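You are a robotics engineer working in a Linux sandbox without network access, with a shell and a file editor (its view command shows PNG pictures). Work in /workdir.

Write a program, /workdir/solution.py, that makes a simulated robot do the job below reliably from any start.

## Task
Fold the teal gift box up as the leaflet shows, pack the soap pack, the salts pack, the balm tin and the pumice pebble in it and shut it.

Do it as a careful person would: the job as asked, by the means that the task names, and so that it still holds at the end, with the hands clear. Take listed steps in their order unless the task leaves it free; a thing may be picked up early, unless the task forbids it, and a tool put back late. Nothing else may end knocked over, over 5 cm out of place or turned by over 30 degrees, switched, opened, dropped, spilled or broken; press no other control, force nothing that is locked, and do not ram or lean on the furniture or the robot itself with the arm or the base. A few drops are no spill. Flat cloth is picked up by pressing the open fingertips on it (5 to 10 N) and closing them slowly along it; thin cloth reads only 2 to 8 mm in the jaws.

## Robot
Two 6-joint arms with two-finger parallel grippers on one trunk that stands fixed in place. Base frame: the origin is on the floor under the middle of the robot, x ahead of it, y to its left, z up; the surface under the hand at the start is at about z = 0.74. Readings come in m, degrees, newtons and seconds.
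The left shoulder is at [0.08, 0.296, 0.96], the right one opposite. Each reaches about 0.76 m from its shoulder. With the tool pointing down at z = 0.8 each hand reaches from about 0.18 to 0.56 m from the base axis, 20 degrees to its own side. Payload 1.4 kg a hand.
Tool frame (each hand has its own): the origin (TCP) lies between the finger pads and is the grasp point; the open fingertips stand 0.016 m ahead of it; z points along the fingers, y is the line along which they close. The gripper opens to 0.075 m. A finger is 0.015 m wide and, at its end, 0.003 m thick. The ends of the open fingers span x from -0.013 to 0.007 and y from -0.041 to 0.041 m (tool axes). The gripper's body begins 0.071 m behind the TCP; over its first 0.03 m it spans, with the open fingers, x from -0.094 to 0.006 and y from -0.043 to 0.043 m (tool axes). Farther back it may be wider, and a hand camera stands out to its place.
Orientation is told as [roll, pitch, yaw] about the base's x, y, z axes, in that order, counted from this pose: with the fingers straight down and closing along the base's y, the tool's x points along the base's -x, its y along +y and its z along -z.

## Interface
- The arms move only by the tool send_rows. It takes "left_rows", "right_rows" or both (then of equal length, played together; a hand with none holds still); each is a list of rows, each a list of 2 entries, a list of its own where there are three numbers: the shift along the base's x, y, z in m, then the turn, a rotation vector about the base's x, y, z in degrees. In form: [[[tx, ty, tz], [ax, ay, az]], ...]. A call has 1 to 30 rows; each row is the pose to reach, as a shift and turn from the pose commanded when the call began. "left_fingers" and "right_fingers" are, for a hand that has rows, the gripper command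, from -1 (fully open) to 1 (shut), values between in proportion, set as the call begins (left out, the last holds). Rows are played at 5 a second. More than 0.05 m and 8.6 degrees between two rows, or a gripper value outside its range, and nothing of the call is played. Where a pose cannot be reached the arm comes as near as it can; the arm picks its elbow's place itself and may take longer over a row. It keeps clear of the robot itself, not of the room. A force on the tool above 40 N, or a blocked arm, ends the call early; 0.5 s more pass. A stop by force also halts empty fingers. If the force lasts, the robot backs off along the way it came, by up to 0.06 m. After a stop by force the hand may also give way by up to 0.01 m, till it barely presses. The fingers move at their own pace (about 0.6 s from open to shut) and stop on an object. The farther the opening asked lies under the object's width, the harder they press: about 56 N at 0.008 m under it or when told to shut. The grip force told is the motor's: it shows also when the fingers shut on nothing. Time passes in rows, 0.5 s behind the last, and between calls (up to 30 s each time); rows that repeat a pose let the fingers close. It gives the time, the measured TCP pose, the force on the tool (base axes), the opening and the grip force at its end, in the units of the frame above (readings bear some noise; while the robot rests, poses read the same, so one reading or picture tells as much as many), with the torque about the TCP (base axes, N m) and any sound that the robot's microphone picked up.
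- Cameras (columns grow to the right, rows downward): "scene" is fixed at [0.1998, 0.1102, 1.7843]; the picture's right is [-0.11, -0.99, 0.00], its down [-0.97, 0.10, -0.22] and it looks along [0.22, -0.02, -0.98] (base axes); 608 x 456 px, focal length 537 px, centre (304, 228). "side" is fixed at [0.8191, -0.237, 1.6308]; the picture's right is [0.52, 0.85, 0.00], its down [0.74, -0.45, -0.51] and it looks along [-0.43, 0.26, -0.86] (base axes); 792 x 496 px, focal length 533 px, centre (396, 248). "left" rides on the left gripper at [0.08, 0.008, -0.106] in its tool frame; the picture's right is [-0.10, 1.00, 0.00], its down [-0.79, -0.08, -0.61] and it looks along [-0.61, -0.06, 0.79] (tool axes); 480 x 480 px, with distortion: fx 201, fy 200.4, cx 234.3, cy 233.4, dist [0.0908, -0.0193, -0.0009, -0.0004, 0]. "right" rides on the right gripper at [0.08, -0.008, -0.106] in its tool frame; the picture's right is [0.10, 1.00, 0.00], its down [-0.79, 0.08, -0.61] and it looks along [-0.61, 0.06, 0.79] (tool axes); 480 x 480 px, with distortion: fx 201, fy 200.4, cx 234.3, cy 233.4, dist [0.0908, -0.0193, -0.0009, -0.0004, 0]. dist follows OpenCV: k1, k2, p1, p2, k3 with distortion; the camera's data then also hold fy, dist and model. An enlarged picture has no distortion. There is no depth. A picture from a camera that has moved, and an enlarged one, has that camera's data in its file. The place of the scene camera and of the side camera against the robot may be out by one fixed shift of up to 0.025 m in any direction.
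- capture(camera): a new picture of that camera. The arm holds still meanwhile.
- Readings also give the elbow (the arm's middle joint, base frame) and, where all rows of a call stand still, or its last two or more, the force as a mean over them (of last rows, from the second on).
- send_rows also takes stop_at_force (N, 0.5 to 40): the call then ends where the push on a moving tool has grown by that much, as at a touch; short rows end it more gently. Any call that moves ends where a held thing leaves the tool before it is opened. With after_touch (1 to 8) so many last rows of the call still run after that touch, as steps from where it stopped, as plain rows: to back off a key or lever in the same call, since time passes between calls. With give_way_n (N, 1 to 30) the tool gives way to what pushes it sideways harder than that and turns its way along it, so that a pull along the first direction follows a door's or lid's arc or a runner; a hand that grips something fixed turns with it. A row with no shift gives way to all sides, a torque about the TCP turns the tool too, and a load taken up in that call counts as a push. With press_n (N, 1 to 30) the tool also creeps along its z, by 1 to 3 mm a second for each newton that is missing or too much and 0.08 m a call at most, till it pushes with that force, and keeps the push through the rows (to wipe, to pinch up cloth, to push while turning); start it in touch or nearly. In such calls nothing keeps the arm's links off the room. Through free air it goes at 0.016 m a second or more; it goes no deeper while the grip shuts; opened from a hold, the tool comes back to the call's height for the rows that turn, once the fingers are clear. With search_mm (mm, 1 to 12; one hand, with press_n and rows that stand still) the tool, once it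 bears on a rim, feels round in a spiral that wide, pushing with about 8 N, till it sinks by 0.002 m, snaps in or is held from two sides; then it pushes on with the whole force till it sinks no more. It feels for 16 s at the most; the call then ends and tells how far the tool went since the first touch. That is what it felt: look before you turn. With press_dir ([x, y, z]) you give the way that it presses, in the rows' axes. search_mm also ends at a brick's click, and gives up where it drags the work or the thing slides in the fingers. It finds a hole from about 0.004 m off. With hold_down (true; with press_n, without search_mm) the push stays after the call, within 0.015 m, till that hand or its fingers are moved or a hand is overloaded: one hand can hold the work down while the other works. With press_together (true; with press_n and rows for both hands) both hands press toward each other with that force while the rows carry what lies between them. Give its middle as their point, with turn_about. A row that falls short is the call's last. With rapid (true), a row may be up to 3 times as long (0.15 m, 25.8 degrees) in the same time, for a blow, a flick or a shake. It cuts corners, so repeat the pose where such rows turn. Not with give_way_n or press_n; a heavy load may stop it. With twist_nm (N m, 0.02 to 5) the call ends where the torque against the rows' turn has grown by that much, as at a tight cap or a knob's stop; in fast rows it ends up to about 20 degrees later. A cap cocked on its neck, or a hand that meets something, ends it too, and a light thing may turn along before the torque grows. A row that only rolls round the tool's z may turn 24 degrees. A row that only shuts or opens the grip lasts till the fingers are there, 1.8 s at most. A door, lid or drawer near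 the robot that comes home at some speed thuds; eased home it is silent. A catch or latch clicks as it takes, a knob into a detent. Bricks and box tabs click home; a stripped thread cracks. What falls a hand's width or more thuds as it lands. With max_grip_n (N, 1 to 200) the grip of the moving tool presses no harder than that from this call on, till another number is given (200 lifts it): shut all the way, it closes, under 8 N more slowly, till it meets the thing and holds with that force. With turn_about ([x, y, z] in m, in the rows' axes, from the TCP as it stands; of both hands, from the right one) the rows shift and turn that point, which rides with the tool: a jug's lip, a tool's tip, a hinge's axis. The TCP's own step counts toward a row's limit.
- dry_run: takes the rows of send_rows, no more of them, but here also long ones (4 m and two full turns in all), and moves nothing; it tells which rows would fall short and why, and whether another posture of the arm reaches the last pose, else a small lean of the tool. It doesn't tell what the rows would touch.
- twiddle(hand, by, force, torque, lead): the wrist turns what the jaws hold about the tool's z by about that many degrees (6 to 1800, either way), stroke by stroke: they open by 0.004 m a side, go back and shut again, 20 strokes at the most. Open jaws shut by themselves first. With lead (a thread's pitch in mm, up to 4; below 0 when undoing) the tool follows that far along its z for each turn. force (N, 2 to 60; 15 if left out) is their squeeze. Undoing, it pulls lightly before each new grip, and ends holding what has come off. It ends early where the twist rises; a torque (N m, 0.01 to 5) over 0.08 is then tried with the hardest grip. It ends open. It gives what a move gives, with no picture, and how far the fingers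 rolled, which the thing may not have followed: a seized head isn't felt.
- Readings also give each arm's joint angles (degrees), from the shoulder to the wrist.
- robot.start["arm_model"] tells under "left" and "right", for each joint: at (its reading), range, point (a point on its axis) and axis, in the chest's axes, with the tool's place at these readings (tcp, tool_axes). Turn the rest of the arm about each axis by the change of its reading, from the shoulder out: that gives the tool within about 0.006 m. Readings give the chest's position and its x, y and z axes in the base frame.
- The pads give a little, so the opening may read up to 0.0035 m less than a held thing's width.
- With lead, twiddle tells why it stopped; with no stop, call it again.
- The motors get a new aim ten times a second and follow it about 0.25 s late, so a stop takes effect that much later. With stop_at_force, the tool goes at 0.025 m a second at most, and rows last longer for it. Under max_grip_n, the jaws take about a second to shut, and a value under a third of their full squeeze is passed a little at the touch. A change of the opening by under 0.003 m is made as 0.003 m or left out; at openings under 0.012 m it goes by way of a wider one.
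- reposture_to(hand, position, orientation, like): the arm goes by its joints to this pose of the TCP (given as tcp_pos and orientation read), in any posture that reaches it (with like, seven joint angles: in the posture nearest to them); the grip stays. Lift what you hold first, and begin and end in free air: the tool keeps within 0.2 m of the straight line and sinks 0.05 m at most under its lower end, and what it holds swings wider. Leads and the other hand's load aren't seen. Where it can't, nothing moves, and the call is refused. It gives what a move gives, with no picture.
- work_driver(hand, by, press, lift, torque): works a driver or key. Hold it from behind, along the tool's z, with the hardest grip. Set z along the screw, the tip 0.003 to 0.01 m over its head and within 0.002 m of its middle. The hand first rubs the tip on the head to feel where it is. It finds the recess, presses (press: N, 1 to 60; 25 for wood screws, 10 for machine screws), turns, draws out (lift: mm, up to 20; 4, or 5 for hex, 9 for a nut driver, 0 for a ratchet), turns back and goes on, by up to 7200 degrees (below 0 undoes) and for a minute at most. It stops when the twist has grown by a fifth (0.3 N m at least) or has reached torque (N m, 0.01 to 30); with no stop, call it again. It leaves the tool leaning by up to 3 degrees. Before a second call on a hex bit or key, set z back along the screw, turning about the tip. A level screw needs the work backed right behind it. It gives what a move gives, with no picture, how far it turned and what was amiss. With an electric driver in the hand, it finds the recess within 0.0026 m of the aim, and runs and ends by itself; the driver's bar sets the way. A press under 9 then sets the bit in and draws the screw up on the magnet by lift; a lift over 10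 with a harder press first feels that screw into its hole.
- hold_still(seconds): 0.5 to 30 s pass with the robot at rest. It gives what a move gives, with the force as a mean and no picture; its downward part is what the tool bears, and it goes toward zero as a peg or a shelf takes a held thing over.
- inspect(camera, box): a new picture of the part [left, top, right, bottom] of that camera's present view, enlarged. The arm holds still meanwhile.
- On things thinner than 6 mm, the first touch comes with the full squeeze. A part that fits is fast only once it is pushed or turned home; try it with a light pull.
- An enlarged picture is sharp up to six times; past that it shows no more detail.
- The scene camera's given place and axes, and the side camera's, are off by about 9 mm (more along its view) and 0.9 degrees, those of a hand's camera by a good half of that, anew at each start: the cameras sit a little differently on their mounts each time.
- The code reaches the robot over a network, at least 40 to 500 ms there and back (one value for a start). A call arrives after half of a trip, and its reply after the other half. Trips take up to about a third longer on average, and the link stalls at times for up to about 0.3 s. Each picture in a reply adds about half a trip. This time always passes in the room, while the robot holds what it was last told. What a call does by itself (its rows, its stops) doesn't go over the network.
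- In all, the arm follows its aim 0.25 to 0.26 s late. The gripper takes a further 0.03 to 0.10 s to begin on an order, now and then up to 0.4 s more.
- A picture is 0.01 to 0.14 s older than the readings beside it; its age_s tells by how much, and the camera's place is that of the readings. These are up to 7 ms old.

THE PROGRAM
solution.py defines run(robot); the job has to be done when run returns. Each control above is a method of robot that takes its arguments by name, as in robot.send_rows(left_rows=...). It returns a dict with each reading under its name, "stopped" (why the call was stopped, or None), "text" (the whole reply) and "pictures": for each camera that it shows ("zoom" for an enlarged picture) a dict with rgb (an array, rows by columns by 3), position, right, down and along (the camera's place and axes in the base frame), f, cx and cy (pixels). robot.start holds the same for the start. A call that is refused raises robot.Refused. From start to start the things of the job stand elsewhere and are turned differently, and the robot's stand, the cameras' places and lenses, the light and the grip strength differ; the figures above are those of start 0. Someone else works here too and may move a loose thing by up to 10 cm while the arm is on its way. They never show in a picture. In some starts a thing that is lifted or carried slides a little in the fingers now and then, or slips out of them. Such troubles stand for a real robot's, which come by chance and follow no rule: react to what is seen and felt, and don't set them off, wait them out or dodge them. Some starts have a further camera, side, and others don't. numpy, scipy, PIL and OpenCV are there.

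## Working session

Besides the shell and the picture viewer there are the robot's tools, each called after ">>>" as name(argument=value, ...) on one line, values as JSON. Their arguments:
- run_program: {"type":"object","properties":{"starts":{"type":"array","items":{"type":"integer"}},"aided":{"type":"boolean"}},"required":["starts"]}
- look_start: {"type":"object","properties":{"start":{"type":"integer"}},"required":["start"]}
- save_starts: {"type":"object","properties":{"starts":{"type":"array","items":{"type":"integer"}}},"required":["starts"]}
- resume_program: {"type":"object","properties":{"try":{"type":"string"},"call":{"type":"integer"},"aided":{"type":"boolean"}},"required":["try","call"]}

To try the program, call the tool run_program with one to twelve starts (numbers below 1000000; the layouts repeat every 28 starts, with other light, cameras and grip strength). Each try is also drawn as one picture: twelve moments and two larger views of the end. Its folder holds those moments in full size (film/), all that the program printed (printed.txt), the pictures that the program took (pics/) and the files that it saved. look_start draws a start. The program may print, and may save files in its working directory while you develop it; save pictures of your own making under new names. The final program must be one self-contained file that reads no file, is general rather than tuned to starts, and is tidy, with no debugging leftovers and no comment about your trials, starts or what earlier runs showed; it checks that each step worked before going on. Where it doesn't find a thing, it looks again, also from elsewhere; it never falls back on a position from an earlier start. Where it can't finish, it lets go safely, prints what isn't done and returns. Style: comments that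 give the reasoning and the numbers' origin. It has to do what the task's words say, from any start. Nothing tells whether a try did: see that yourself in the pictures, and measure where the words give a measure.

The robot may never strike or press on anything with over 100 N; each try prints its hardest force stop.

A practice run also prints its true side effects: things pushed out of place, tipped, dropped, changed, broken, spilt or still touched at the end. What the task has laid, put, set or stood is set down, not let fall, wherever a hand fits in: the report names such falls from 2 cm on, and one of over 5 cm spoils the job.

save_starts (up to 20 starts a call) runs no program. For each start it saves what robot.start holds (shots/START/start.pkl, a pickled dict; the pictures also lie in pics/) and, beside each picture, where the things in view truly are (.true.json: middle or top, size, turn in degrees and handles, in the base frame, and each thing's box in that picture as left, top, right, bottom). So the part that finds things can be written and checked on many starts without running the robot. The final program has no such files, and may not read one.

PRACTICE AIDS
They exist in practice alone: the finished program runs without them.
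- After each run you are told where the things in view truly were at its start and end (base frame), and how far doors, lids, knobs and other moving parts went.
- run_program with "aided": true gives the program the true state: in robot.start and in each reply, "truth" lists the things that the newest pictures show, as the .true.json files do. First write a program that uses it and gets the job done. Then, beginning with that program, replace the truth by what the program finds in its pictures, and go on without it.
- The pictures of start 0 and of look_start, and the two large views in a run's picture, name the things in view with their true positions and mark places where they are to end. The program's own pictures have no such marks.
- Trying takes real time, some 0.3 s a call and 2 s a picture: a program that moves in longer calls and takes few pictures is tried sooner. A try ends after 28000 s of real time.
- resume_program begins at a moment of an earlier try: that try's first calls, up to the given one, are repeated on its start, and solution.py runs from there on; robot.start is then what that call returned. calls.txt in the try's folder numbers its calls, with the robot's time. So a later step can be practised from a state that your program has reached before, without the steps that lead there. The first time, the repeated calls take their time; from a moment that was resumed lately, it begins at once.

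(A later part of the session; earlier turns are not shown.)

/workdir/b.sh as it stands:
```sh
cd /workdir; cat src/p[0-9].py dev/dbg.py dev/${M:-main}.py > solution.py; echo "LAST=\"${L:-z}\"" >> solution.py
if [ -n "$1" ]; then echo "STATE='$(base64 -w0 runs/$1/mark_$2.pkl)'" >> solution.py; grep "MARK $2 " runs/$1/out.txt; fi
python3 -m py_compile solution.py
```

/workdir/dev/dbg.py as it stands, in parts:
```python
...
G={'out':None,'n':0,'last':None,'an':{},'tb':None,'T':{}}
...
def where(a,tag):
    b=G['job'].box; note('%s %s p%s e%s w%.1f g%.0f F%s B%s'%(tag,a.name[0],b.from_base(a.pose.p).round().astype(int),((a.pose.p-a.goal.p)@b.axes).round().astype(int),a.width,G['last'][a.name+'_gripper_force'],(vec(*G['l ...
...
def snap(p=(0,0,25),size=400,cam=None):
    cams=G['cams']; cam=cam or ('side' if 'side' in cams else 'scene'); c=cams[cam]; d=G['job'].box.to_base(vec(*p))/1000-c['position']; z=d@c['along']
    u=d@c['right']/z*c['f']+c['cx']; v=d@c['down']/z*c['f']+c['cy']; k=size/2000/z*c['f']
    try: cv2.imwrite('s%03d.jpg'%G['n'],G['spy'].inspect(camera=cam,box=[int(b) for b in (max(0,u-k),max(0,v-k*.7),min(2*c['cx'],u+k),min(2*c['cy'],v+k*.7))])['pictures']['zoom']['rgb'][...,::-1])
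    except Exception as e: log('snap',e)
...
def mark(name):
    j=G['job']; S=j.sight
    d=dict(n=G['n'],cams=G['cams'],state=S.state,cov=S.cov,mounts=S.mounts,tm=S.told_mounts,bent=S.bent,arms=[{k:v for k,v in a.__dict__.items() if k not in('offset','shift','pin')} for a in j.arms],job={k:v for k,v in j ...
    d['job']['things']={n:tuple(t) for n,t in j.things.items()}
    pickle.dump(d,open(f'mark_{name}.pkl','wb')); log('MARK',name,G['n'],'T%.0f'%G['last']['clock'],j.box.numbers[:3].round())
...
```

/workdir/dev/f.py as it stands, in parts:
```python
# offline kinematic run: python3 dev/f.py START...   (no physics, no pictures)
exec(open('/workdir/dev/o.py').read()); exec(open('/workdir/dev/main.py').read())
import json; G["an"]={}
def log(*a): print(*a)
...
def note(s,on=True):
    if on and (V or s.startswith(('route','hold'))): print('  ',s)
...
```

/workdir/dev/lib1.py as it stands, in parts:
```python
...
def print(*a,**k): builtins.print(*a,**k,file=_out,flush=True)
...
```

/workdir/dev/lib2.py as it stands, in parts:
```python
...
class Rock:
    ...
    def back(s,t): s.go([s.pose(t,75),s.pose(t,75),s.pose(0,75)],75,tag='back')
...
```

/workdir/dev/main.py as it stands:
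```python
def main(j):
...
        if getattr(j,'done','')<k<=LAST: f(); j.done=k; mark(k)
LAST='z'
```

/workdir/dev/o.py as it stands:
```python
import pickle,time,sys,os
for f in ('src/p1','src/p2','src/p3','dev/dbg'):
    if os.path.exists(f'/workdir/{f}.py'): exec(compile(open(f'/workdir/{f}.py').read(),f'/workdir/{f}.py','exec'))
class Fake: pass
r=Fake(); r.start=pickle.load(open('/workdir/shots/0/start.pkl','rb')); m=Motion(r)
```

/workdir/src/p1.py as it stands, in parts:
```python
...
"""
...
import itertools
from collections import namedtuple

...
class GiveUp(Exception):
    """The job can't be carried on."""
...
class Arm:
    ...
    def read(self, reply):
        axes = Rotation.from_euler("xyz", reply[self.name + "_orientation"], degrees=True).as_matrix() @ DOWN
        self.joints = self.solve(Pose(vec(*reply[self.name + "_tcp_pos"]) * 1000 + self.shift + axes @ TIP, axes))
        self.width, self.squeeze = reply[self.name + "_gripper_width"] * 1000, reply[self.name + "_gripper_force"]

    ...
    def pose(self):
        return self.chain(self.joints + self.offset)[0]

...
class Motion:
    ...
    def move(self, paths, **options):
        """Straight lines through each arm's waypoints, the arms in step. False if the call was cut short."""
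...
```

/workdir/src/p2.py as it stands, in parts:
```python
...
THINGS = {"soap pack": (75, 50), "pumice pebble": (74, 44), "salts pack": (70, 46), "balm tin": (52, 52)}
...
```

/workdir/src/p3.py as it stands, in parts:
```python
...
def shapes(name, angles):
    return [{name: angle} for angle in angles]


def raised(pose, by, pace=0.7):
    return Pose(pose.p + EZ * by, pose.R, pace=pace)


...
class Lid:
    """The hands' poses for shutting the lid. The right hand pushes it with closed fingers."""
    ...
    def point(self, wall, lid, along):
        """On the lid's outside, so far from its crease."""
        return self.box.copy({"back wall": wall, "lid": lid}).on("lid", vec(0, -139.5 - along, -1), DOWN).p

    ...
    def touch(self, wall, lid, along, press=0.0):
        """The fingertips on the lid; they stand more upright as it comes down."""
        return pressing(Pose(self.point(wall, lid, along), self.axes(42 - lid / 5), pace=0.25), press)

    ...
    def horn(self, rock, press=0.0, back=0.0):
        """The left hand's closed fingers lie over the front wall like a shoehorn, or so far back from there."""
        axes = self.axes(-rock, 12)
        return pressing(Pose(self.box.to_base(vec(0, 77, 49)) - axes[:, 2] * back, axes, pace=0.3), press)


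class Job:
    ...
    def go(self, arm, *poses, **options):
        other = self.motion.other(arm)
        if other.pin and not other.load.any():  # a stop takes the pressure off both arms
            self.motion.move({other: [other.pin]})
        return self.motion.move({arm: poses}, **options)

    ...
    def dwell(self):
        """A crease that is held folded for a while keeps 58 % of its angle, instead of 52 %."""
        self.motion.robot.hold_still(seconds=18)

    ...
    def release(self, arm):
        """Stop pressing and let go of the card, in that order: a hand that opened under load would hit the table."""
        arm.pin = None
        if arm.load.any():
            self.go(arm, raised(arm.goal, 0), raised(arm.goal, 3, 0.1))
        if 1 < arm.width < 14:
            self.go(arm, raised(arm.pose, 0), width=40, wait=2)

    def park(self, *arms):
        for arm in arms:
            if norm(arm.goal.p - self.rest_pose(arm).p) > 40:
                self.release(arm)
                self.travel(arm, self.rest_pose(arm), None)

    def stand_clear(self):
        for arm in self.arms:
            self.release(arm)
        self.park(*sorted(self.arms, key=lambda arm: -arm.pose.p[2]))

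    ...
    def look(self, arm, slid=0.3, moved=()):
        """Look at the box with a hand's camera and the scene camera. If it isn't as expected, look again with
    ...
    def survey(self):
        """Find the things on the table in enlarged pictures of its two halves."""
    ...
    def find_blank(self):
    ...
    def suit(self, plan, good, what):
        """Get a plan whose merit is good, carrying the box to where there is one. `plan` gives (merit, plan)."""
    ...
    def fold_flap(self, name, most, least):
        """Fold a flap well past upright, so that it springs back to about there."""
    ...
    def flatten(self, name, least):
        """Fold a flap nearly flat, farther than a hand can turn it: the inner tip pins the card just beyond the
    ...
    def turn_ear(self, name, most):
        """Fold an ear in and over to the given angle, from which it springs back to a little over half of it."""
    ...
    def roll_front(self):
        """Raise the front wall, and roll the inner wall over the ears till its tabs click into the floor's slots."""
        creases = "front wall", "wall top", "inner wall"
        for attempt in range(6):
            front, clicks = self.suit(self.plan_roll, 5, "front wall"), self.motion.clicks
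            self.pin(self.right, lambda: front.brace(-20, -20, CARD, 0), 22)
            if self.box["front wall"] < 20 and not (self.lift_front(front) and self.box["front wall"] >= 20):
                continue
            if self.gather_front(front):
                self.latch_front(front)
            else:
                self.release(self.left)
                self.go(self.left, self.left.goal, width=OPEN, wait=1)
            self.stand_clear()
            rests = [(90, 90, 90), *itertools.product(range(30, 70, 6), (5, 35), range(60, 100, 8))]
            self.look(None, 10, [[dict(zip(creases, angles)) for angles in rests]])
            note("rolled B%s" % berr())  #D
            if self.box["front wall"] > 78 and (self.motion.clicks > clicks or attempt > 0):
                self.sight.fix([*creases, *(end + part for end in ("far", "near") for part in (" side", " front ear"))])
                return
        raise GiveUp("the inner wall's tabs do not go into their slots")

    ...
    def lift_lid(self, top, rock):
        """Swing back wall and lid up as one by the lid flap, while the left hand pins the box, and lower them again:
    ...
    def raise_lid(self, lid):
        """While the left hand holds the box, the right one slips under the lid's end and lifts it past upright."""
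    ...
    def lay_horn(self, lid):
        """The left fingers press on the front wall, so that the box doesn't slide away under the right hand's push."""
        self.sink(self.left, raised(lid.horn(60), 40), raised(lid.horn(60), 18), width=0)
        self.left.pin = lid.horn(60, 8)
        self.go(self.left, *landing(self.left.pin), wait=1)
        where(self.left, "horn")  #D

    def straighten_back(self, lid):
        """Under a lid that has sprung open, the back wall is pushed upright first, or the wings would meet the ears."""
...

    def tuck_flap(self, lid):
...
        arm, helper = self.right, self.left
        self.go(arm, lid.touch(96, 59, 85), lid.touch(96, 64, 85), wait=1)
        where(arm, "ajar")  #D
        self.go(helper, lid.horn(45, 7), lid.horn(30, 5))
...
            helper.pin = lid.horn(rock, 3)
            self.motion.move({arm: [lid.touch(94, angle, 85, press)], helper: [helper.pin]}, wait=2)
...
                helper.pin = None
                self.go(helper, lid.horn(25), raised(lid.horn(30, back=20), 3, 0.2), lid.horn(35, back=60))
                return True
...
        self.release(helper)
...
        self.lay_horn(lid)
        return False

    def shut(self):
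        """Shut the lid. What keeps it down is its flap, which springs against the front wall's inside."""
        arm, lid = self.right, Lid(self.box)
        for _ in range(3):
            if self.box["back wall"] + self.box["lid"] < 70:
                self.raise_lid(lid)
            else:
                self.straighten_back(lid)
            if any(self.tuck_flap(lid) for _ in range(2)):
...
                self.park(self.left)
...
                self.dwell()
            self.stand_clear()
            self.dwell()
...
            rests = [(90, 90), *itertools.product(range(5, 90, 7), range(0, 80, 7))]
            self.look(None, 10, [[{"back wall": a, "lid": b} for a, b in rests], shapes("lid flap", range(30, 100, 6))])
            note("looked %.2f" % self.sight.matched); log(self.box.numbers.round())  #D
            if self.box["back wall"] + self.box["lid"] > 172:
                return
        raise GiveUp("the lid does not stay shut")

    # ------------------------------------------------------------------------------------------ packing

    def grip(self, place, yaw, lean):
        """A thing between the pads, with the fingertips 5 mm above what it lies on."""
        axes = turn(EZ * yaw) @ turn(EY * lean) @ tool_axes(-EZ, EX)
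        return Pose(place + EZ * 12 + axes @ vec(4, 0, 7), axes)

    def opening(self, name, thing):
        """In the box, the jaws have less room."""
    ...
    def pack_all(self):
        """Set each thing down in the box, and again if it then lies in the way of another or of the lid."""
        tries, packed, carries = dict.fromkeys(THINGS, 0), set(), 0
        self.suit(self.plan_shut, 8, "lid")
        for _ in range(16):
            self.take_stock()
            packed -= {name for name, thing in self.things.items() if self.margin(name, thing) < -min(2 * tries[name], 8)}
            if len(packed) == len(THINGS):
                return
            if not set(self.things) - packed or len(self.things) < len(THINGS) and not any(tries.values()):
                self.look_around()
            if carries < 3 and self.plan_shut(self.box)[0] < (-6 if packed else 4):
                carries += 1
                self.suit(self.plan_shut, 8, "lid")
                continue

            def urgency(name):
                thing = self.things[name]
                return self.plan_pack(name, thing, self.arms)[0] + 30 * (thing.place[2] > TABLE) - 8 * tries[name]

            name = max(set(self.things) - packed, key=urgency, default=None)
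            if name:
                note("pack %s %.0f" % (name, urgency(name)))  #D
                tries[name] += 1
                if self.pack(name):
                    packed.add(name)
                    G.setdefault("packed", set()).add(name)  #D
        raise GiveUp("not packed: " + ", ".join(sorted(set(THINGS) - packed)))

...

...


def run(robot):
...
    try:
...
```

```bash
cd /workdir && python3 - <<'E'
s=open('/workdir/src/p3.py').read()
a=s.index('    def tuck_flap(self'); b=s.index('    # ------------------------------------------------------------------------------------------ packing')
s=s[:a]+'''    def tuck_flap(self, lid):
        """With the lid ajar, the left fingers lever its flap in past the front wall, and the right hand presses till
        the flap's edge slides down their back. If it doesn't, the lid is let up again, so as not to bend the flap."""
        arm, helper = self.right, self.left
        self.go(arm, lid.touch(96, 59, 85), lid.touch(96, 64, 85), wait=1)
        where(arm, "ajar")  #D
        self.go(helper, lid.horn(45, 7), lid.horn(30, 5))
        for rock, angle, press in ((22, 72, 2), (16, 78, 5), (13, 78, 8), (12, 78, 11), (11, 78, 15)):
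            helper.pin = lid.horn(rock, 3)
            self.motion.move({arm: [lid.touch(94, angle, 85, press)], helper: [helper.pin]}, wait=2)
            where(arm, "flap %d" % press)  #D
            if arm.pose.p[2] < lid.point(90, 79, 85)[2]:
                helper.pin = None
                self.go(helper, lid.horn(25), raised(lid.horn(30, back=20), 3, 0.2), lid.horn(35, back=60))
                return True
        where(helper, "STUCK"); snap((0, 50, 50), 300)  #D
        self.go(arm, lid.touch(96, 64, 85), lid.touch(96, 53, 85))
        self.release(helper)
        self.go(helper, lid.horn(50))
        self.lay_horn(lid)
        return False

    def shut(self):
        """Shut the lid. What keeps it down is its flap, which springs against the front wall's inside."""
        arm, lid = self.right, Lid(self.box)
        for _ in range(3):
            if self.box["back wall"] + self.box["lid"] < 70:
                self.raise_lid(lid)
            else:
                self.straighten_back(lid)
            if any(self.tuck_flap(lid) for _ in range(2)):
                self.go(arm, lid.touch(100, 82, 90, 6), wait=2)
                self.park(self.left)
                where(arm, "home")  #D
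                self.dwell()
            self.stand_clear()
            self.dwell()
            where(arm, "end"); snap((0, 0, 50), 400); log(G["an"])  #D
            rests = [(90, 90), *itertools.product(range(5, 90, 7), range(0, 80, 7))]
            self.look(None, 10, [[{"back wall": a, "lid": b} for a, b in rests], shapes("lid flap", range(30, 100, 6))])
            note("looked %.2f" % self.sight.matched); log(self.box.numbers.round())  #D
            if self.box["back wall"] + self.box["lid"] > 172:
                return
        raise GiveUp("the lid does not stay shut")

'''+s[b:]
s=s.replace('''        tries, packed, carries = dict.fromkeys(THINGS, 0), set(), 0
''','''        tries, packed, carries = dict.fromkeys(THINGS, 0), set(), 0
        self.suit(self.plan_shut, 8, "lid")
''')
s+='''
    # ---------------------------------------------------------------------------------------- all of it

    def steps(self):
        """The leaflet's steps. Each crease is folded to the angle from which it springs back to where it is wanted:
        sides and ears to upright, the wings a little past it so that they clear the sides, and the lid flap short
        of it so that it grips."""
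        ends = "far", "near"
        return [("find the blank and the things", lambda: (self.find_blank(), self.survey())),
                *[(f"fold the {end} side up", lambda end=end: self.fold_flap(end + " side", 150, 80)) for end in ends],
                ("turn the front ears in", lambda: [self.turn_ear(end + " front ear", 146) for end in ends]),
                ("turn the back ears in", lambda: [self.turn_ear(end + " back ear", 157) for end in ends]),
                ("crease the inner wall", lambda: self.fold_flap("inner wall", 150, 72)),
                ("roll the front wall into its slots", self.roll_front),
                ("fold the back wall up", lambda: self.lift_lid(88, 0)),
                *[(f"fold the {end} wing", lambda end=end: self.flatten(end + " wing", 87)) for end in ends],
                ("fold the lid flap", lambda: self.fold_flap("lid flap", 120, 54)),
                ("pack the four things", self.pack_all),
                ("shut the lid", self.shut)]


def run(robot):
    job = Job(robot)
    steps = job.steps()
    try:
        while steps:
            steps[0][1]()
            del steps[0]
        print("The box is folded, packed and shut.")
    except (GiveUp, robot.Refused) as trouble:
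        print(f"Stopped: {trouble}. Not done: {'; '.join(words for words, _ in steps)}.")
        with contextlib.suppress(GiveUp, robot.Refused):
            job.stand_clear()
'''
s=s.replace('''        self.fold_flap("inner wall", 150, 72)
        for attempt in range(6):''','''        for attempt in range(6):''')
open('/workdir/src/p3.py','w').write(s)
p=open('/workdir/src/p1.py').read().replace("import itertools\n","import contextlib\nimport itertools\n"); open('/workdir/src/p1.py','w').write(p)
open('/workdir/dev/main.py','w').write('''def main(j):
    for k,(w,f) in zip('abcdefghijklm',j.steps()):
        if getattr(j,'done','')<k<=LAST: f(); j.done=k; mark(k)
LAST='z'
''')
E
cat dev/f.py ff.sh o.sh; ./b.sh; (time python3 dev/f.py 1 2>&1 | tail -25) 2>&1 | cut -c1-160
```

```text
# offline kinematic run: python3 dev/f.py START...   (no physics, no pictures)
exec(open('/workdir/dev/o.py').read()); exec(open('/workdir/dev/main.py').read())
import json; G["an"]={}
def log(*a): print(*a)
VERBOSE=V='-v' in sys.argv
def note(s,on=True):
    if on and (V or s.startswith(('route','hold'))): print('  ',s)
tip=where=snap=mark=keep=seen=lambda *a,**k:None
def play(self,tracks,width=None,squeeze=200,wait=0):
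    for a,t in tracks.items():
        sl=min(a.slack(q) for q,_ in t); cl=min(a.clearance(q+a.wound(q,l),a.width,self.other(a).present_balls()) for q,l in t[::2])
        if sl<-1 or cl<-3: print('   !!',[f.name+':%d'%f.lineno for f in traceback.extract_stack() if f.name not in('go','move','play','main','<module>')],'slack %.0f clear %.0f'%(sl,cl))
        a.joints=a.aim=a.command=t[-1][0]; a.squeeze=50; a.load=t[-1][1]
        if width is not None: a.width=max(width,48 if squeeze==GENTLE and width==0 else 2.5)
    G['t']+=(len(t)+wait)/5+.8; return True
Motion.play=play
def look(self,arm,slid=0,moved=()):
    who=traceback.extract_stack()[-2].name; up=sys._getframe(2).f_locals
    for sh in moved:
        for n in sh[0]:
            self.box[n]={'pry':30,'let_go':4 if n=='back wall' else .56*up.get('most',85),'turn_ear':.56*G.get('top',0) if 'ear' in n else 84,'flatten':98,'roll_front':90}.get(who,sh[len(sh)//2][n])
    return True
Job.dwell=lambda s:None; Sight.take=lambda *a:None; Sight.update=lambda *a:0; Sight.matched=1
def find_things(*a): return {} if a[-1] is True else G['job'].things
_g=Job.gather_front
def gf(s,f): _g(s,f); s.motion.clicks+=2; return True
Job.gather_front=gf
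_c=Job.carry
def carry(s,p): G['cs']=G.get('cs','')+' %s%s'%(sys._getframe(1).f_locals.get('what'),tuple(p)); _c(s,p)
Job.carry=carry; Job.look=look; Job.bite=lambda s,f,p:(f.dip,0)
for s in [int(a) for a in sys.argv[1:] if a.isdigit()]:
    r.start=pickle.load(open(f'shots/{s}/start.pkl','rb')); j=G['job']=Job(r); T={}; G['t']=0; G['packed']=set(); G['cs']=''
    for cam in('scene','side','left','right'):
        for k in (s,s+28):
            if os.path.exists(f:=f'shots/{k}/pics/000_{cam}.true.json'): T.update({t['name']:t for t in json.load(open(f))['things']})
    def fb():
        j.park(*j.arms); j.box.numbers[:3]=truebox({'truth':T.values()})[0]; j.back=j.box.numbers[0]+215; j.edge={0:202,1:213,5:257,6:270,7:255,13:205,14:267,15:319,22:258,25:309}.get(s,j.box.numbers[0]-185-s%4*15)
    def sv(): j.stand_clear(); j.things={n:Sighting(0,vec(*T[n]['centre'][:2],.74)*1000,T[n]['yaw']) for n in THINGS if n in T and n not in G['packed']}
    j.find_blank=fb; j.survey=sv
    try: main(j); print(s,'ok',j.edge,j.box.numbers[:3],'T%.0f'%G['t'],G.pop('cs',''))
    except GiveUp as e: print(s,'GIVEUP',e,j.edge,j.box.numbers[:3])
cd /workdir; export OPENBLAS_NUM_THREADS=1; (python3 dev/f.py $(seq 0 ${1:-1} 13) > /tmp/f1 2>&1 & python3 dev/f.py $(seq 14 ${1:-1} 27) > /tmp/f2 2>&1; wait); cat /tmp/f1 /tmp/f2 | tr -s ' ' | tr -d "'" | cut -c1-170 > /tmp/f; grep -E '^[0-9]+ ' /tmp/f; grep -vE '^[0-9]+ ' /tmp/f | sed 's/slack.*//' | sort | uniq -c | sort -rn | head -20
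cd /workdir/runs; n=$(ls | sort -V | tail -1 | cut -c1-3); for d in ${n}_*; do echo "== $d"; sed -n "/${1:-.}/,\$p" $d/out.txt | sed -E "s, [a-zA-Z]+\?/[-0-9]+,,g" | tr -s ' ' | grep -Ev "${2:-XXXX}"; done
{}
[406. 120.  -6.  90.  90.  90.  47.  35.  66.  90.  90.  88.  98.  90.  90.  88.  98.]
   route right 4
{}
[406. 120.  -6.  90.  90.  90.  47.  35.  66.  90.  90.  88.  98.  90.  90.  88.  98.]
   route right 4
{}
[406. 120.  -6.  90.  90.  90.  47.  35.  66.  90.  90.  88.  98.  90.  90.  88.  98.]
1 GIVEUP the lid does not stay shut 213 [406. 120.  -6.]

real	0m14.692s
user	0m14.096s
sys	0m0.147s
```

```bash
cd /workdir && sed -i "s/'roll_front':90}/'roll_front':90,'shut':90}/; s/^def log(\*a): print(\*a)/def log(*a): pass/" dev/f.py && time ./ff.sh
```

```text
0 ok 202 [406. 120. -6.] T661 inner wall(406, 85, -6) lid(406, 120, -6)
1 ok 213 [406. 120. -6.] T682 front wall(392, 85, -13) lid(406, 85, -6) lid(406, 120, -6)
2 ok 165.0 [406. 50. -6.] T663 front wall(406, 50, -6)
3 ok 220.0 [406. 50. -6.] T683 far side(406, 50, 0) front wall(406, 50, -6)
4 ok 256.0 [406. 50. -6.] T717 far side(406, 50, 0) near side(392, 50, -13) lid(406, 50, -6)
5 ok 257 [406. 50. -6.] T715 far side(406, 50, 0) near side(392, 50, -13) lid(406, 50, -6)
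6 ok 270 [406. 85. -6.] T712 far side(406, 85, -6) near side(406, 85, 0) near wing(406, 85, -6)
7 ok 255 [406. 50. -6.] T678 lid(406, 50, -6)
8 ok 285.0 [406. 50. 0.] T705 far side(406, 50, 0) front wall(406, 50, -6) near wing(406, 50, 0)
9 ok 294.0 [406. 50. 0.] T710 far side(406, 50, 0) front wall(406, 50, -6) near wing(406, 50, 0)
10 ok 264.0 [406. 50. -6.] T711 far side(406, 50, 0) near side(406, 15, -13) near wing(406, 50, -6)
11 ok 254.0 [406. 50. -6.] T714 far side(406, 50, 0) near side(392, 50, -13) lid(406, 50, -6)
12 ok 305.0 [420. 50. 0.] T755 far side(392, 50, -6) near side(406, 50, -13) inner wall(406, 15, -6) front wall(406, 50, -6) near wing(420, 50, 0)
13 ok 205 [406. 120. -6.] T687 inner wall(406, 85, 0) lid(406, 120, -6)
14 ok 267 [406. 50. -6.] T708 far side(406, -20, 0) front wall(406, 15, -13) near wing(406, 50, -6)
15 ok 319 [406. 50. 7.] T727 far side(406, 50, 0) near side(434, 85, -6) near wing(406, 50, 7)
16 ok 242.0 [406. 85. -13.] T705 far side(406, 85, -6) near wing(406, 50, 0) lid(406, 85, -13)
17 ok 270.0 [406. 85. -6.] T707 far side(406, 85, -6) near side(406, 50, -6) lid(406, 85, -6)
18 ok 267.0 [406. 50. -6.] T683 far side(406, 50, 0) front wall(406, 50, -6)
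19 ok 240.0 [406. 50. 0.] T721 far side(406, 50, 0) front wall(406, 50, -6) near wing(406, 50, 0)
20 ok 299.0 [406. 50. 0.] T785 far side(406, 50, 0) near side(406, 50, -13) inner wall(406, 50, 0) front wall(406, 50, -6) near wing(406, 50, 0)
21 ok 287.0 [406. 50. 0.] T705 far side(406, 50, 0) front wall(406, 50, -6) near wing(406, 50, 0)
22 ok 258 [406. 50. -6.] T669 front wall(406, 50, -6)
23 ok 255.0 [406. 50. -13.] T697 far side(406, 50, 0) near side(406, 50, -13)
24 ok 309.0 [420. 50. 0.] T729 far side(406, 50, 0) near side(420, 85, -6) near wing(420, 50, 0)
25 ok 309 [420. 50. 0.] T742 far side(392, 15, -13) near side(420, 15, -20) lid(406, 50, -6) near wing(420, 50, 0)
26 ok 266.0 [406. 50. -6.] T684 far side(406, 50, 0) front wall(406, 50, -6)
27 ok 151.0 [406. 50. -6.] T683 lid(406, 50, -6)
      8  !! [<lambda>:1063, flatten:571] 
      4  !! [<lambda>:1064, fold_flap:543, seize:514, pry:494, hover:489, approach:287, travel:224] 
      4  !! [<lambda>:1063, flatten:575] 
      4  !! [<lambda>:1063, flatten:574] 
      3  !! [pack_all:1044, pack:977] 
      3  !! [pack_all:1044, pack:965, pick:953] 
      3  !! [pack_all:1044, pack:965, pick:951] 
      3  !! [pack_all:1044, pack:965, pick:950, sink:169] 
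      3  !! [pack_all:1044, pack:965, pick:933, travel:224] 
      1  !! [roll_front:755, lift_front:697] 
      1  !! [<lambda>:1057, fold_flap:543, seize:517, sink:169] 
      1  !! [<lambda>:1057, fold_flap:543, seize:514, pry:494, hover:489, approach:287, travel:224] 
real	3m28.122s
user	6m7.217s
sys	0m0.530s
```

```bash
cd /workdir && cut -c1-110 /tmp/f | sed 's/<lambda>:[0-9]*, //' | grep -A1 '!!' | grep -v '^--' | cut -c1-100
```

```text
 !! [roll_front:755, lift_front:697] slack -5 clear 57
7 ok 255 [406. 50. -6.] T678 lid(406, 50, -6)
 !! [flatten:571] slack -1 clear 204
 !! [flatten:571] slack -2 clear 211
 !! [flatten:574] slack -3 clear 166
 !! [flatten:575] slack -3 clear 166
 !! [fold_flap:543, seize:514, pry:494, hover:489, approach:287, travel:224] slack -3 clear 154
12 ok 305.0 [420. 50. 0.] T755 far side(392, 50, -6) near side(406, 50, -13) inner wall(406, 15, -6)
 !! [flatten:571] slack -1 clear 227
 !! [flatten:571] slack -2 clear 233
 !! [flatten:574] slack -3 clear 189
 !! [flatten:575] slack -3 clear 189
 !! [fold_flap:543, seize:514, pry:494, hover:489, approach:287, travel:224] slack -3 clear 181
15 ok 319 [406. 50. 7.] T727 far side(406, 50, 0) near side(434, 85, -6) near wing(406, 50, 7)
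 !! [pack_all:1044, pack:965, pick:933, travel:224] slack -2 clear 127
 !! [pack_all:1044, pack:965, pick:950, sink:169] slack -2 clear 132
 !! [pack_all:1044, pack:965, pick:951] slack -2 clear 131
 !! [pack_all:1044, pack:965, pick:953] slack -2 clear 131
 !! [pack_all:1044, pack:977] slack -2 clear 129
19 ok 240.0 [406. 50. 0.] T721 far side(406, 50, 0) front wall(406, 50, -6) near wing(406, 50, 0)
 !! [pack_all:1044, pack:965, pick:933, travel:224] slack -2 clear 128
 !! [pack_all:1044, pack:965, pick:950, sink:169] slack -2 clear 141
 !! [pack_all:1044, pack:965, pick:951] slack -2 clear 135
 !! [pack_all:1044, pack:965, pick:953] slack -2 clear 133
 !! [pack_all:1044, pack:977] slack -2 clear 138
20 ok 299.0 [406. 50. 0.] T785 far side(406, 50, 0) near side(406, 50, -13) inner wall(406, 50, 0) f
 !! [flatten:571] slack -1 clear 204
 !! [flatten:571] slack -2 clear 211
 !! [flatten:574] slack -3 clear 166
 !! [flatten:575] slack -3 clear 166
 !! [fold_flap:543, seize:514, pry:494, hover:489, approach:287, travel:224] slack -3 clear 154
24 ok 309.0 [420. 50. 0.] T729 far side(406, 50, 0) near side(420, 85, -6) near wing(420, 50, 0)
 !! [flatten:571] slack -1 clear 204
 !! [flatten:571] slack -2 clear 211
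 !! [flatten:574] slack -3 clear 166
 !! [flatten:575] slack -3 clear 166
 !! [fold_flap:543, seize:514, pry:494, hover:489, approach:287, travel:224] slack -3 clear 154
 !! [pack_all:1044, pack:965, pick:933, travel:224] slack -2 clear 128
 !! [pack_all:1044, pack:965, pick:950, sink:169] slack -2 clear 224
 !! [pack_all:1044, pack:965, pick:951] slack -2 clear 218
 !! [pack_all:1044, pack:965, pick:953] slack -2 clear 216
 !! [pack_all:1044, pack:977] slack -2 clear 163
25 ok 309 [420. 50. 0.] T742 far side(392, 15, -13) near side(420, 15, -20) lid(406, 50, -6) near wi
 !! [fold_flap:543, seize:514, pry:494, hover:489, approach:287, travel:224] slack -2 clear 128
 !! [fold_flap:543, seize:517, sink:169] slack -2 clear 208
27 ok 151.0 [406. 50. -6.] T683 lid(406, 50, -6)
```

>>> run_program(starts=[1,3,9,24], aided=true)

```text
start 1: the program ran to its end; ended at 1479 s after 722 calls; force stops 0; side effects: none; picture: runs/080_start1/film.png
truly, at the start (base frame, m): teal gift box middle [0.384, 0.113, 0.741], turned -164.0 degrees; soap pack middle [0.346, 0.401, 0.751], turned 178.0 degrees; teal gift box inside top [0.385, 0.111, 0.743], turned -164.0 degrees; salts pack middle [0.466, -0.288, 0.751], turned 3.0 degrees; balm tin middle [0.368, -0.315, 0.75], turned -84.0 degrees; pumice pebble middle [0.448, 0.451, 0.751], turned -122.0 degrees; teal gift box right back ear middle [0.295, -0.033, 0.741], turned to 0.0 degrees (shut 90.0, open 0.0); teal gift box right lid wing middle [0.336, -0.14, 0.741], turned to 0.0 degrees (shut 90.0, open 0.0); teal gift box wall top middle [0.345, 0.25, 0.741], turned to -0.0 degrees (shut 90.0, open 0.0); teal gift box front wall middle [0.353, 0.224, 0.741], turned to -0.0 degrees (shut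 90.0, open 0.0); teal gift box inner wall middle [0.338, 0.276, 0.741], turned to 0.0 degrees (shut 90.0, open 0.0); teal gift box right front ear middle [0.232, 0.191, 0.741], turned to -0.0 degrees (shut 90.0, open 0.0); teal gift box right side middle [0.263, 0.078, 0.741], turned to 0.0 degrees (shut 90.0, open 0.0); teal gift box back wall middle [0.416, 0.001, 0.741], turned to -0.0 degrees (shut 90.0, open 0.0); teal gift box left front ear middle [0.473, 0.26, 0.741], turned to -0.0 degrees (shut 90.0, open 0.0); teal gift box lid middle [0.446, -0.105, 0.741], turned to 0.0 degrees (shut 90.0, open 0.0)
truly, at the end (base frame, m): teal gift box middle [0.412, 0.113, 0.741], turned 166.0 degrees; soap pack middle [0.462, 0.137, 0.754], turned 166.0 degrees; teal gift box inside top [0.412, 0.112, 0.743], turned 166.0 degrees; salts pack middle [0.442, 0.065, 0.754], turned -16.0 degrees; balm tin middle [0.363, 0.083, 0.753], turned -82.0 degrees; pumice pebble middle [0.379, 0.157, 0.754], turned 166.0 degrees; teal gift box right front ear middle [0.363, 0.217, 0.766], turned to 89.6 degrees (shut 90.0, open 0.0); teal gift box wall top middle [0.434, 0.199, 0.79], turned to 86.1 degrees (shut 90.0, open 0.0); teal gift box front wall middle [0.435, 0.203, 0.766], turned to 89.4 degrees (shut 90.0, open 0.0); teal gift box inner wall middle [0.433, 0.196, 0.766], turned to 93.1 degrees (shut 90.0, open 0.0); teal gift box lid flap middle [0.432, 0.191, 0.763], turned to 85.5 degrees (shut 90.0, open 0.0); teal gift box right side middle [0.314, 0.138, 0.766], turned to 89.6 degrees (shut 90.0, open 0.0); teal gift box right lid wing middle [0.318, 0.132, 0.767], turned to 93.8 degrees (shut 90.0, open 0.0); teal gift box left front ear middle [0.504, 0.182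, 0.766], turned to 89.6 degrees (shut 90.0, open 0.0); teal gift box lid middle [0.411, 0.107, 0.786], turned to 94.3 degrees (shut 90.0, open 0.0)
truly, parts that move: teal gift box right back ear turns from 90 (shut) to 0 (open) degrees: 0 at the start, -10 to 155.4 on the way, 90.4 at the end; teal gift box right lid wing turns from 90 (shut) to 0 (open) degrees: 0 at the start, 0 to 157.6 on the way, 93.8 at the end; teal gift box wall top turns from 90 (shut) to 0 (open) degrees: -0 at the start, -0 to 89.7 on the way, 86.1 at the end; teal gift box front wall turns from 90 (shut) to 0 (open) degrees: -0 at the start, -2.3 to 90.6 on the way, 89.4 at the end; teal gift box inner wall turns from 90 (shut) to 0 (open) degrees: 0 at the start, 0 to 122.3 on the way, 93.1 at the end; teal gift box right front ear turns from 90 (shut) to 0 (open) degrees: -0 at the start, -9.8 to 144 on the way, 89.6 at the end; teal gift box right side turns from 90 (shut) to 0 (open) degrees: 0 at the start, 0 to 140.7 on the way, 89.6 at the end; teal gift box back wall turns from 90 (shut) to 0 (open) degrees: -0 at the start, -1.3 to 90.6 on the way, 87.9 at the end

start 3: the program ran to its end; ended at 991 s after 463 calls; force stops 1, the hardest at 50 N; side effects: none; picture: runs/080_start3/film.png
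truly, at the start (base frame, m): teal gift box middle [0.45, 0.032, 0.741], turned 160.0 degrees; soap pack middle [0.411, 0.302, 0.751], turned -107.0 degrees; teal gift box inside top [0.449, 0.031, 0.743], turned 160.0 degrees; salts pack middle [0.565, -0.362, 0.751], turned -66.0 degrees; balm tin middle [0.365, -0.398, 0.75], turned 103.0 degrees; pumice pebble middle [0.524, 0.317, 0.751], turned 170.0 degrees; teal gift box right side middle [0.332, 0.075, 0.741], turned to 0.0 degrees (shut 90.0, open 0.0); teal gift box right front ear middle [0.372, 0.186, 0.741], turned to -0.0 degrees (shut 90.0, open 0.0); teal gift box right lid wing middle [0.262, -0.144, 0.741], turned to 0.0 degrees (shut 90.0, open 0.0); teal gift box lid middle [0.372, -0.18, 0.741], turned to 0.0 degrees (shut 90.0, open 0.0); teal gift box right back ear middle [0.292, -0.033, 0.741], turned to 0.0 degrees (shut 90.0, open 0.0); teal gift box lid flap middle [0.336, -0.28, 0.741], turned to 0.0 degrees (shut 90.0, open 0.0); teal gift box back wall middle [0.41, -0.076, 0.741], turned to -0.0 degrees (shut 90.0, open 0.0); teal gift box front wall middle [0.49, 0.141, 0.741], turned to -0.0 degrees (shut 90.0, open 0.0); teal gift box wall top middle [0.499, 0.167, 0.741], turned to -0.0 degrees (shut 90.0, open 0.0); teal gift box inner wall middle [0.508, 0.192, 0.741], turned to 0.0 degrees (shut 90.0, open 0.0)
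truly, at the end (base frame, m): teal gift box middle [0.393, 0.083, 0.741], turned 154.0 degrees; soap pack middle [0.414, 0.312, 0.751], turned -105.0 degrees; teal gift box inside top [0.392, 0.081, 0.743], turned 154.0 degrees; salts pack middle [0.565, -0.362, 0.751], turned -66.0 degrees; balm tin middle [0.365, -0.398, 0.75], turned 103.0 degrees; pumice pebble middle [0.524, 0.317, 0.751], turned 170.0 degrees; teal gift box left lid wing middle [0.379, -0.162, 0.777], turned to 93.9 degrees (shut 90.0, open 0.0); teal gift box lid middle [0.294, -0.119, 0.758], turned to -1.2 degrees (shut 90.0, open 0.0); teal gift box lid flap middle [0.25, -0.207, 0.784], turned to 42.4 degrees (shut 90.0, open 0.0); teal gift box left back ear middle [0.422, -0.028, 0.766], turned to 92.1 degrees (shut 90.0, open 0.0); teal gift box back wall middle [0.342, -0.021, 0.745], turned to 8.0 degrees (shut 90.0, open 0.0); teal gift box right lid wing middle [0.188, -0.071, 0.759], turned to 0.3 degrees (shut 90.0, open 0.0); teal gift box right back ear middle [0.287, 0.037, 0.766], turned to 90.1 degrees (shut 90.0, open 0.0); teal gift box left side middle [0.485, 0.038, 0.766], turned to 89.2 degrees (shut 90.0, open 0.0); teal gift box right side middle [0.302, 0.128, 0.766], turned to 89.2 degrees (shut 90.0, open 0.0); teal gift box left front ear middle [0.498, 0.13, 0.766], turned to 89.6 degrees (shut 90.0, open 0.0)
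truly, parts that move: teal gift box right side turns from 90 (shut) to 0 (open) degrees: 0 at the start, 0 to 147.2 on the way, 89.2 at the end; teal gift box right front ear turns from 90 (shut) to 0 (open) degrees: -0 at the start, -27.2 to 143.6 on the way, 89.6 at the end; teal gift box right lid wing turns from 90 (shut) to 0 (open) degrees: 0 at the start, 0 to 0.3 on the way, 0.3 at the end; teal gift box lid turns from 90 (shut) to 0 (open) degrees: 0 at the start, -1.9 to 8.6 on the way, -1.2 at the end; teal gift box right back ear turns from 90 (shut) to 0 (open) degrees: 0 at the start, -27.6 to 152.1 on the way, 90.1 at the end; teal gift box lid flap turns from 90 (shut) to 0 (open) degrees: 0 at the start, 0 to 88.9 on the way, 42.4 at the end; teal gift box back wall turns from 90 (shut) to 0 (open) degrees: -0 at the start, -1.7 to 78.3 on the way, 8 at the end; teal gift box front wall turns from 90 (shut) to 0 (open) degrees: -0 at the start, -0.3 to 90.6 on the way, 89.4 at the end

start 9: the program ran to its end; ended at 1138 s after 527 calls; force stops 1, the hardest at 41 N; side effects: none; picture: runs/080_start9/film.png
truly, at the start (base frame, m): teal gift box middle [0.494, 0.104, 0.741], turned -171.0 degrees; soap pack middle [0.357, 0.398, 0.751], turned -63.0 degrees; teal gift box inside top [0.494, 0.103, 0.743], turned -171.0 degrees; salts pack middle [0.543, -0.38, 0.751], turned -123.0 degrees; balm tin middle [0.4, -0.339, 0.75], turned 57.0 degrees; pumice pebble middle [0.58, 0.391, 0.751], turned -110.0 degrees; teal gift box right front ear middle [0.351, 0.2, 0.741], turned to -0.0 degrees (shut 90.0, open 0.0); teal gift box right back ear middle [0.389, -0.03, 0.741], turned to 0.0 degrees (shut 90.0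, open 0.0); teal gift box right lid wing middle [0.417, -0.141, 0.741], turned to 0.0 degrees (shut 90.0, open 0.0); teal gift box right side middle [0.37, 0.084, 0.741], turned to 0.0 degrees (shut 90.0, open 0.0); teal gift box front wall middle [0.475, 0.219, 0.741], turned to -0.0 degrees (shut 90.0, open 0.0); teal gift box wall top middle [0.471, 0.246, 0.741], turned to -0.0 degrees (shut 90.0, open 0.0); teal gift box inner wall middle [0.467, 0.272, 0.741], turned to 0.0 degrees (shut 90.0, open 0.0); teal gift box back wall middle [0.513, -0.01, 0.741], turned to -0.0 degrees (shut 90.0, open 0.0); teal gift box lid middle [0.531, -0.119, 0.741], turned to 0.0 degrees (shut 90.0, open 0.0); teal gift box left front ear middle [0.599, 0.24, 0.741], turned to -0.0 degrees (shut 90.0, open 0.0)
truly, at the end (base frame, m): teal gift box middle [0.425, 0.073, 0.741], turned 176.0 degrees; soap pack middle [0.47, 0.101, 0.754], turned -4.0 degrees; teal gift box inside top [0.425, 0.071, 0.743], turned 176.0 degrees; salts pack middle [0.466, 0.029, 0.754], turned 175.0 degrees; balm tin middle [0.375, 0.038, 0.753], turned 144.0 degrees; pumice pebble middle [0.385, 0.107, 0.754], turned 176.0 degrees; teal gift box right front ear middle [0.359, 0.166, 0.766], turned to 89.6 degrees (shut 90.0, open 0.0); teal gift box wall top middle [0.431, 0.161, 0.79], turned to 79.2 degrees (shut 90.0, open 0.0); teal gift box front wall middle [0.432, 0.164, 0.766], turned to 89.5 degrees (shut 90.0, open 0.0); teal gift box inner wall middle [0.431, 0.157, 0.767], turned to 99.8 degrees (shut 90.0, open 0.0); teal gift box lid flap middle [0.431, 0.153, 0.763], turned to 85.6 degrees (shut 90.0, open 0.0); teal gift box left front ear middle [0.504, 0.155, 0.766], turned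 to 89.6 degrees (shut 90.0, open 0.0); teal gift box right side middle [0.323, 0.08, 0.766], turned to 89.6 degrees (shut 90.0, open 0.0); teal gift box right lid wing middle [0.33, 0.076, 0.767], turned to 95.5 degrees (shut 90.0, open 0.0)
truly, parts that move: teal gift box right front ear turns from 90 (shut) to 0 (open) degrees: -0 at the start, -14.5 to 141.1 on the way, 89.6 at the end; teal gift box right back ear turns from 90 (shut) to 0 (open) degrees: 0 at the start, -14.8 to 154.6 on the way, 90.3 at the end; teal gift box right lid wing turns from 90 (shut) to 0 (open) degrees: 0 at the start, 0 to 160.3 on the way, 95.5 at the end; teal gift box right side turns from 90 (shut) to 0 (open) degrees: 0 at the start, 0 to 142.9 on the way, 89.6 at the end; teal gift box front wall turns from 90 (shut) to 0 (open) degrees: -0 at the start, -0.6 to 90.6 on the way, 89.5 at the end; teal gift box wall top turns from 90 (shut) to 0 (open) degrees: -0 at the start, -0.8 to 83 on the way, 79.2 at the end; teal gift box inner wall turns from 90 (shut) to 0 (open) degrees: 0 at the start, 0 to 145.9 on the way, 99.8 at the end; teal gift box back wall turns from 90 (shut) to 0 (open) degrees: -0 at the start, -1.3 to 90.6 on the way, 87.9 at the end

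start 24: the program ran to its end; ended at 994 s after 407 calls; force stops 1, the hardest at 40 N; side effects: none; picture: runs/080_start24/film.png
truly, at the start (base frame, m): teal gift box middle [0.494, 0.148, 0.741], turned 165.0 degrees; soap pack middle [0.398, 0.403, 0.751], turned -25.0 degrees; teal gift box inside top [0.494, 0.146, 0.743], turned 165.0 degrees; salts pack middle [0.584, -0.344, 0.751], turned -179.0 degrees; balm tin middle [0.476, -0.36, 0.75], turned 24.0 degrees; pumice pebble middle [0.586, 0.394, 0.751], turned -68.0 degrees; teal gift box right side middle [0.373, 0.181, 0.741], turned to 0.0 degrees (shut 90.0, open 0.0); teal gift box right back ear middle [0.343, 0.069, 0.741], turned to 0.0 degrees (shut 90.0, open 0.0); teal gift box right front ear middle [0.404, 0.294, 0.741], turned to -0.0 degrees (shut 90.0, open 0.0); teal gift box right lid wing middle [0.323, -0.044, 0.741], turned to 0.0 degrees (shut 90.0, open 0.0); teal gift box back wall middle [0.464, 0.036, 0.741], turned to -0.0 degrees (shut 90.0, open 0.0); teal gift box front wall middle [0.524, 0.26, 0.741], turned to -0.0 degrees (shut 90.0, open 0.0); teal gift box wall top middle [0.531, 0.286, 0.741], turned to -0.0 degrees (shut 90.0, open 0.0); teal gift box lid flap middle [0.408, -0.173, 0.741], turned to 0.0 degrees (shut 90.0, open 0.0); teal gift box lid middle [0.435, -0.071, 0.741], turned to 0.0 degrees (shut 90.0, open 0.0); teal gift box inner wall middle [0.538, 0.312, 0.741], turned to 0.0 degrees (shut 90.0, open 0.0)
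truly, at the end (base frame, m): teal gift box middle [0.41, 0.06, 0.741], turned 180.0 degrees; soap pack middle [0.398, 0.403, 0.751], turned -25.0 degrees; teal gift box inside top [0.41, 0.058, 0.743], turned 180.0 degrees; salts pack middle [0.584, -0.344, 0.751], turned -179.0 degrees; balm tin middle [0.476, -0.36, 0.75], turned 24.0 degrees; pumice pebble middle [0.586, 0.394, 0.751], turned -68.0 degrees; teal gift box lid flap middle [0.407, -0.263, 0.781], turned to 49.7 degrees (shut 90.0, open 0.0); teal gift box lid middle [0.408, -0.166, 0.757], turned to -1.9 degrees (shut 90.0, open 0.0); teal gift box right lid wing middle [0.292, -0.168, 0.757], turned to 0.2 degrees (shut 90.0, open 0.0); teal gift box left lid wing middle [0.504, -0.168, 0.775], turned to 92.3 degrees (shut 90.0, open 0.0); teal gift box back wall middle [0.409, -0.056, 0.745], turned to 7.6 degrees (shut 90.0, open 0.0); teal gift box right back ear middle [0.334, -0.029, 0.766], turned to 88.6 degrees (shut 90.0, open 0.0); teal gift box left back ear middle [0.484, -0.027, 0.766], turned to 93.1 degrees (shut 90.0, open 0.0); teal gift box right side middle [0.308, 0.06, 0.766], turned to 88.8 degrees (shut 90.0, open 0.0); teal gift box left side middle [0.512, 0.059, 0.766], turned to 88.8 degrees (shut 90.0, open 0.0); teal gift box right front ear middle [0.338, 0.149, 0.766], turned to 89.6 degrees (shut 90.0, open 0.0)
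truly, parts that move: teal gift box right side turns from 90 (shut) to 0 (open) degrees: 0 at the start, 0 to 148.2 on the way, 88.8 at the end; teal gift box right back ear turns from 90 (shut) to 0 (open) degrees: 0 at the start, -28.6 to 149.7 on the way, 88.6 at the end; teal gift box right front ear turns from 90 (shut) to 0 (open) degrees: -0 at the start, -28.1 to 142.7 on the way, 89.6 at the end; teal gift box right lid wing turns from 90 (shut) to 0 (open) degrees: 0 at the start, 0 to 0.2 on the way, 0.2 at the end; teal gift box back wall turns from 90 (shut) to 0 (open) degrees: -0 at the start, -1.7 to 79.8 on the way, 7.6 at the end; teal gift box front wall turns from 90 (shut) to 0 (open) degrees: -0 at the start, -0.6 to 90.6 on the way, 89.5 at the end; teal gift box wall top turns from 90 (shut) to 0 (open) degrees: -0 at the start, -0.1 to 80.2 on the way, 79 at the end; teal gift box lid flap turns from 90 (shut) to 0 (open) degrees: 0 at the start, 0 to 89.4 on the way, 49.7 at the end
```

```bash
cd /workdir && cat > s.sh <<'E'
# short summary of the last batch
cd /workdir/runs; n=${1:-$(ls | sort -V | tail -1 | cut -c1-3)}; for d in ${n}_*; do echo "== $d: $(grep MARK $d/out.txt | awk '{printf "%s%s/%s ",$2,$3,$4}')"; grep -E 'GIVEUP|Error|LOST|STUCK|NO grasp|looked|rolled|>>' $d/out.txt | grep -v lost | sed -E "s, [a-zA-Z]+\?/[-0-9]+,,g" | tr -s ' ' | cut -c1-130 | tail -${2:-14}; done
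E
chmod +x s.sh; ./s.sh
```

```text
== 080_start1: a16/T30 b58/T119 c91/T192 d172/T382 e223/T526 f256/T603 g373/T811 h406/T870 i492/T1032 j577/T1188 k590/T1211 l689/T1376 m722/T1460 
 >> 85 the left forearm leant on something, up to 18 N
 >> 87 the left forearm leant on something, up to 19 N
320 rolled B[ 2 -9 -1] fw52/54 wt40/36 iw72/77 lf50/51 ffe86/85 ns84/85 nfe86/87
 >> 360 heard: click, click
373 rolled B[ 4 -8 -2] fw89/86 wt88/89 iw91/89 lf50/51
722 looked 0.55 l94/95 lf86/78
== 080_start24: a16/T33 b91/T201 c136/T313 d175/T442 e226/T596 f252/T668 g304/T784 h323/T822 i372/T937 
 >> 72 row 14 (left): blocked
 >> 293 heard: click, click
304 rolled B[3 1 0] fw90/87 wt79/90 iw100/89 lf49/51 ns89/88
 >> 378 row 3 (right): 40 N 
GIVEUP no arm can work at the near wing
== 080_start3: a16/T31 b119/T227 c168/T330 d207/T450 e246/T565 f308/T688 g358/T785 h377/T819 i463/T991 
 >> 101 row 14 (left): 50 N 
 >> 347 heard: click, click
358 rolled B[-9 1 0] fw89/87 wt88/88 iw91/88 lf49/50 ns89/89
GIVEUP the box is out of reach
== 080_start9: a16/T30 b95/T180 c129/T256 d169/T379 e207/T490 f232/T549 g283/T646 h302/T679 i365/T802 j411/T888 k424/T908 l494/T1036 m527/T1119 
 >> 77 row 14 (left): 41 N 
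 >> 273 heard: click, click
283 rolled B[-1 1 0] fw90/88 wt82/89 iw98/89 lf50/51
527 looked 0.50 lf86/60
```

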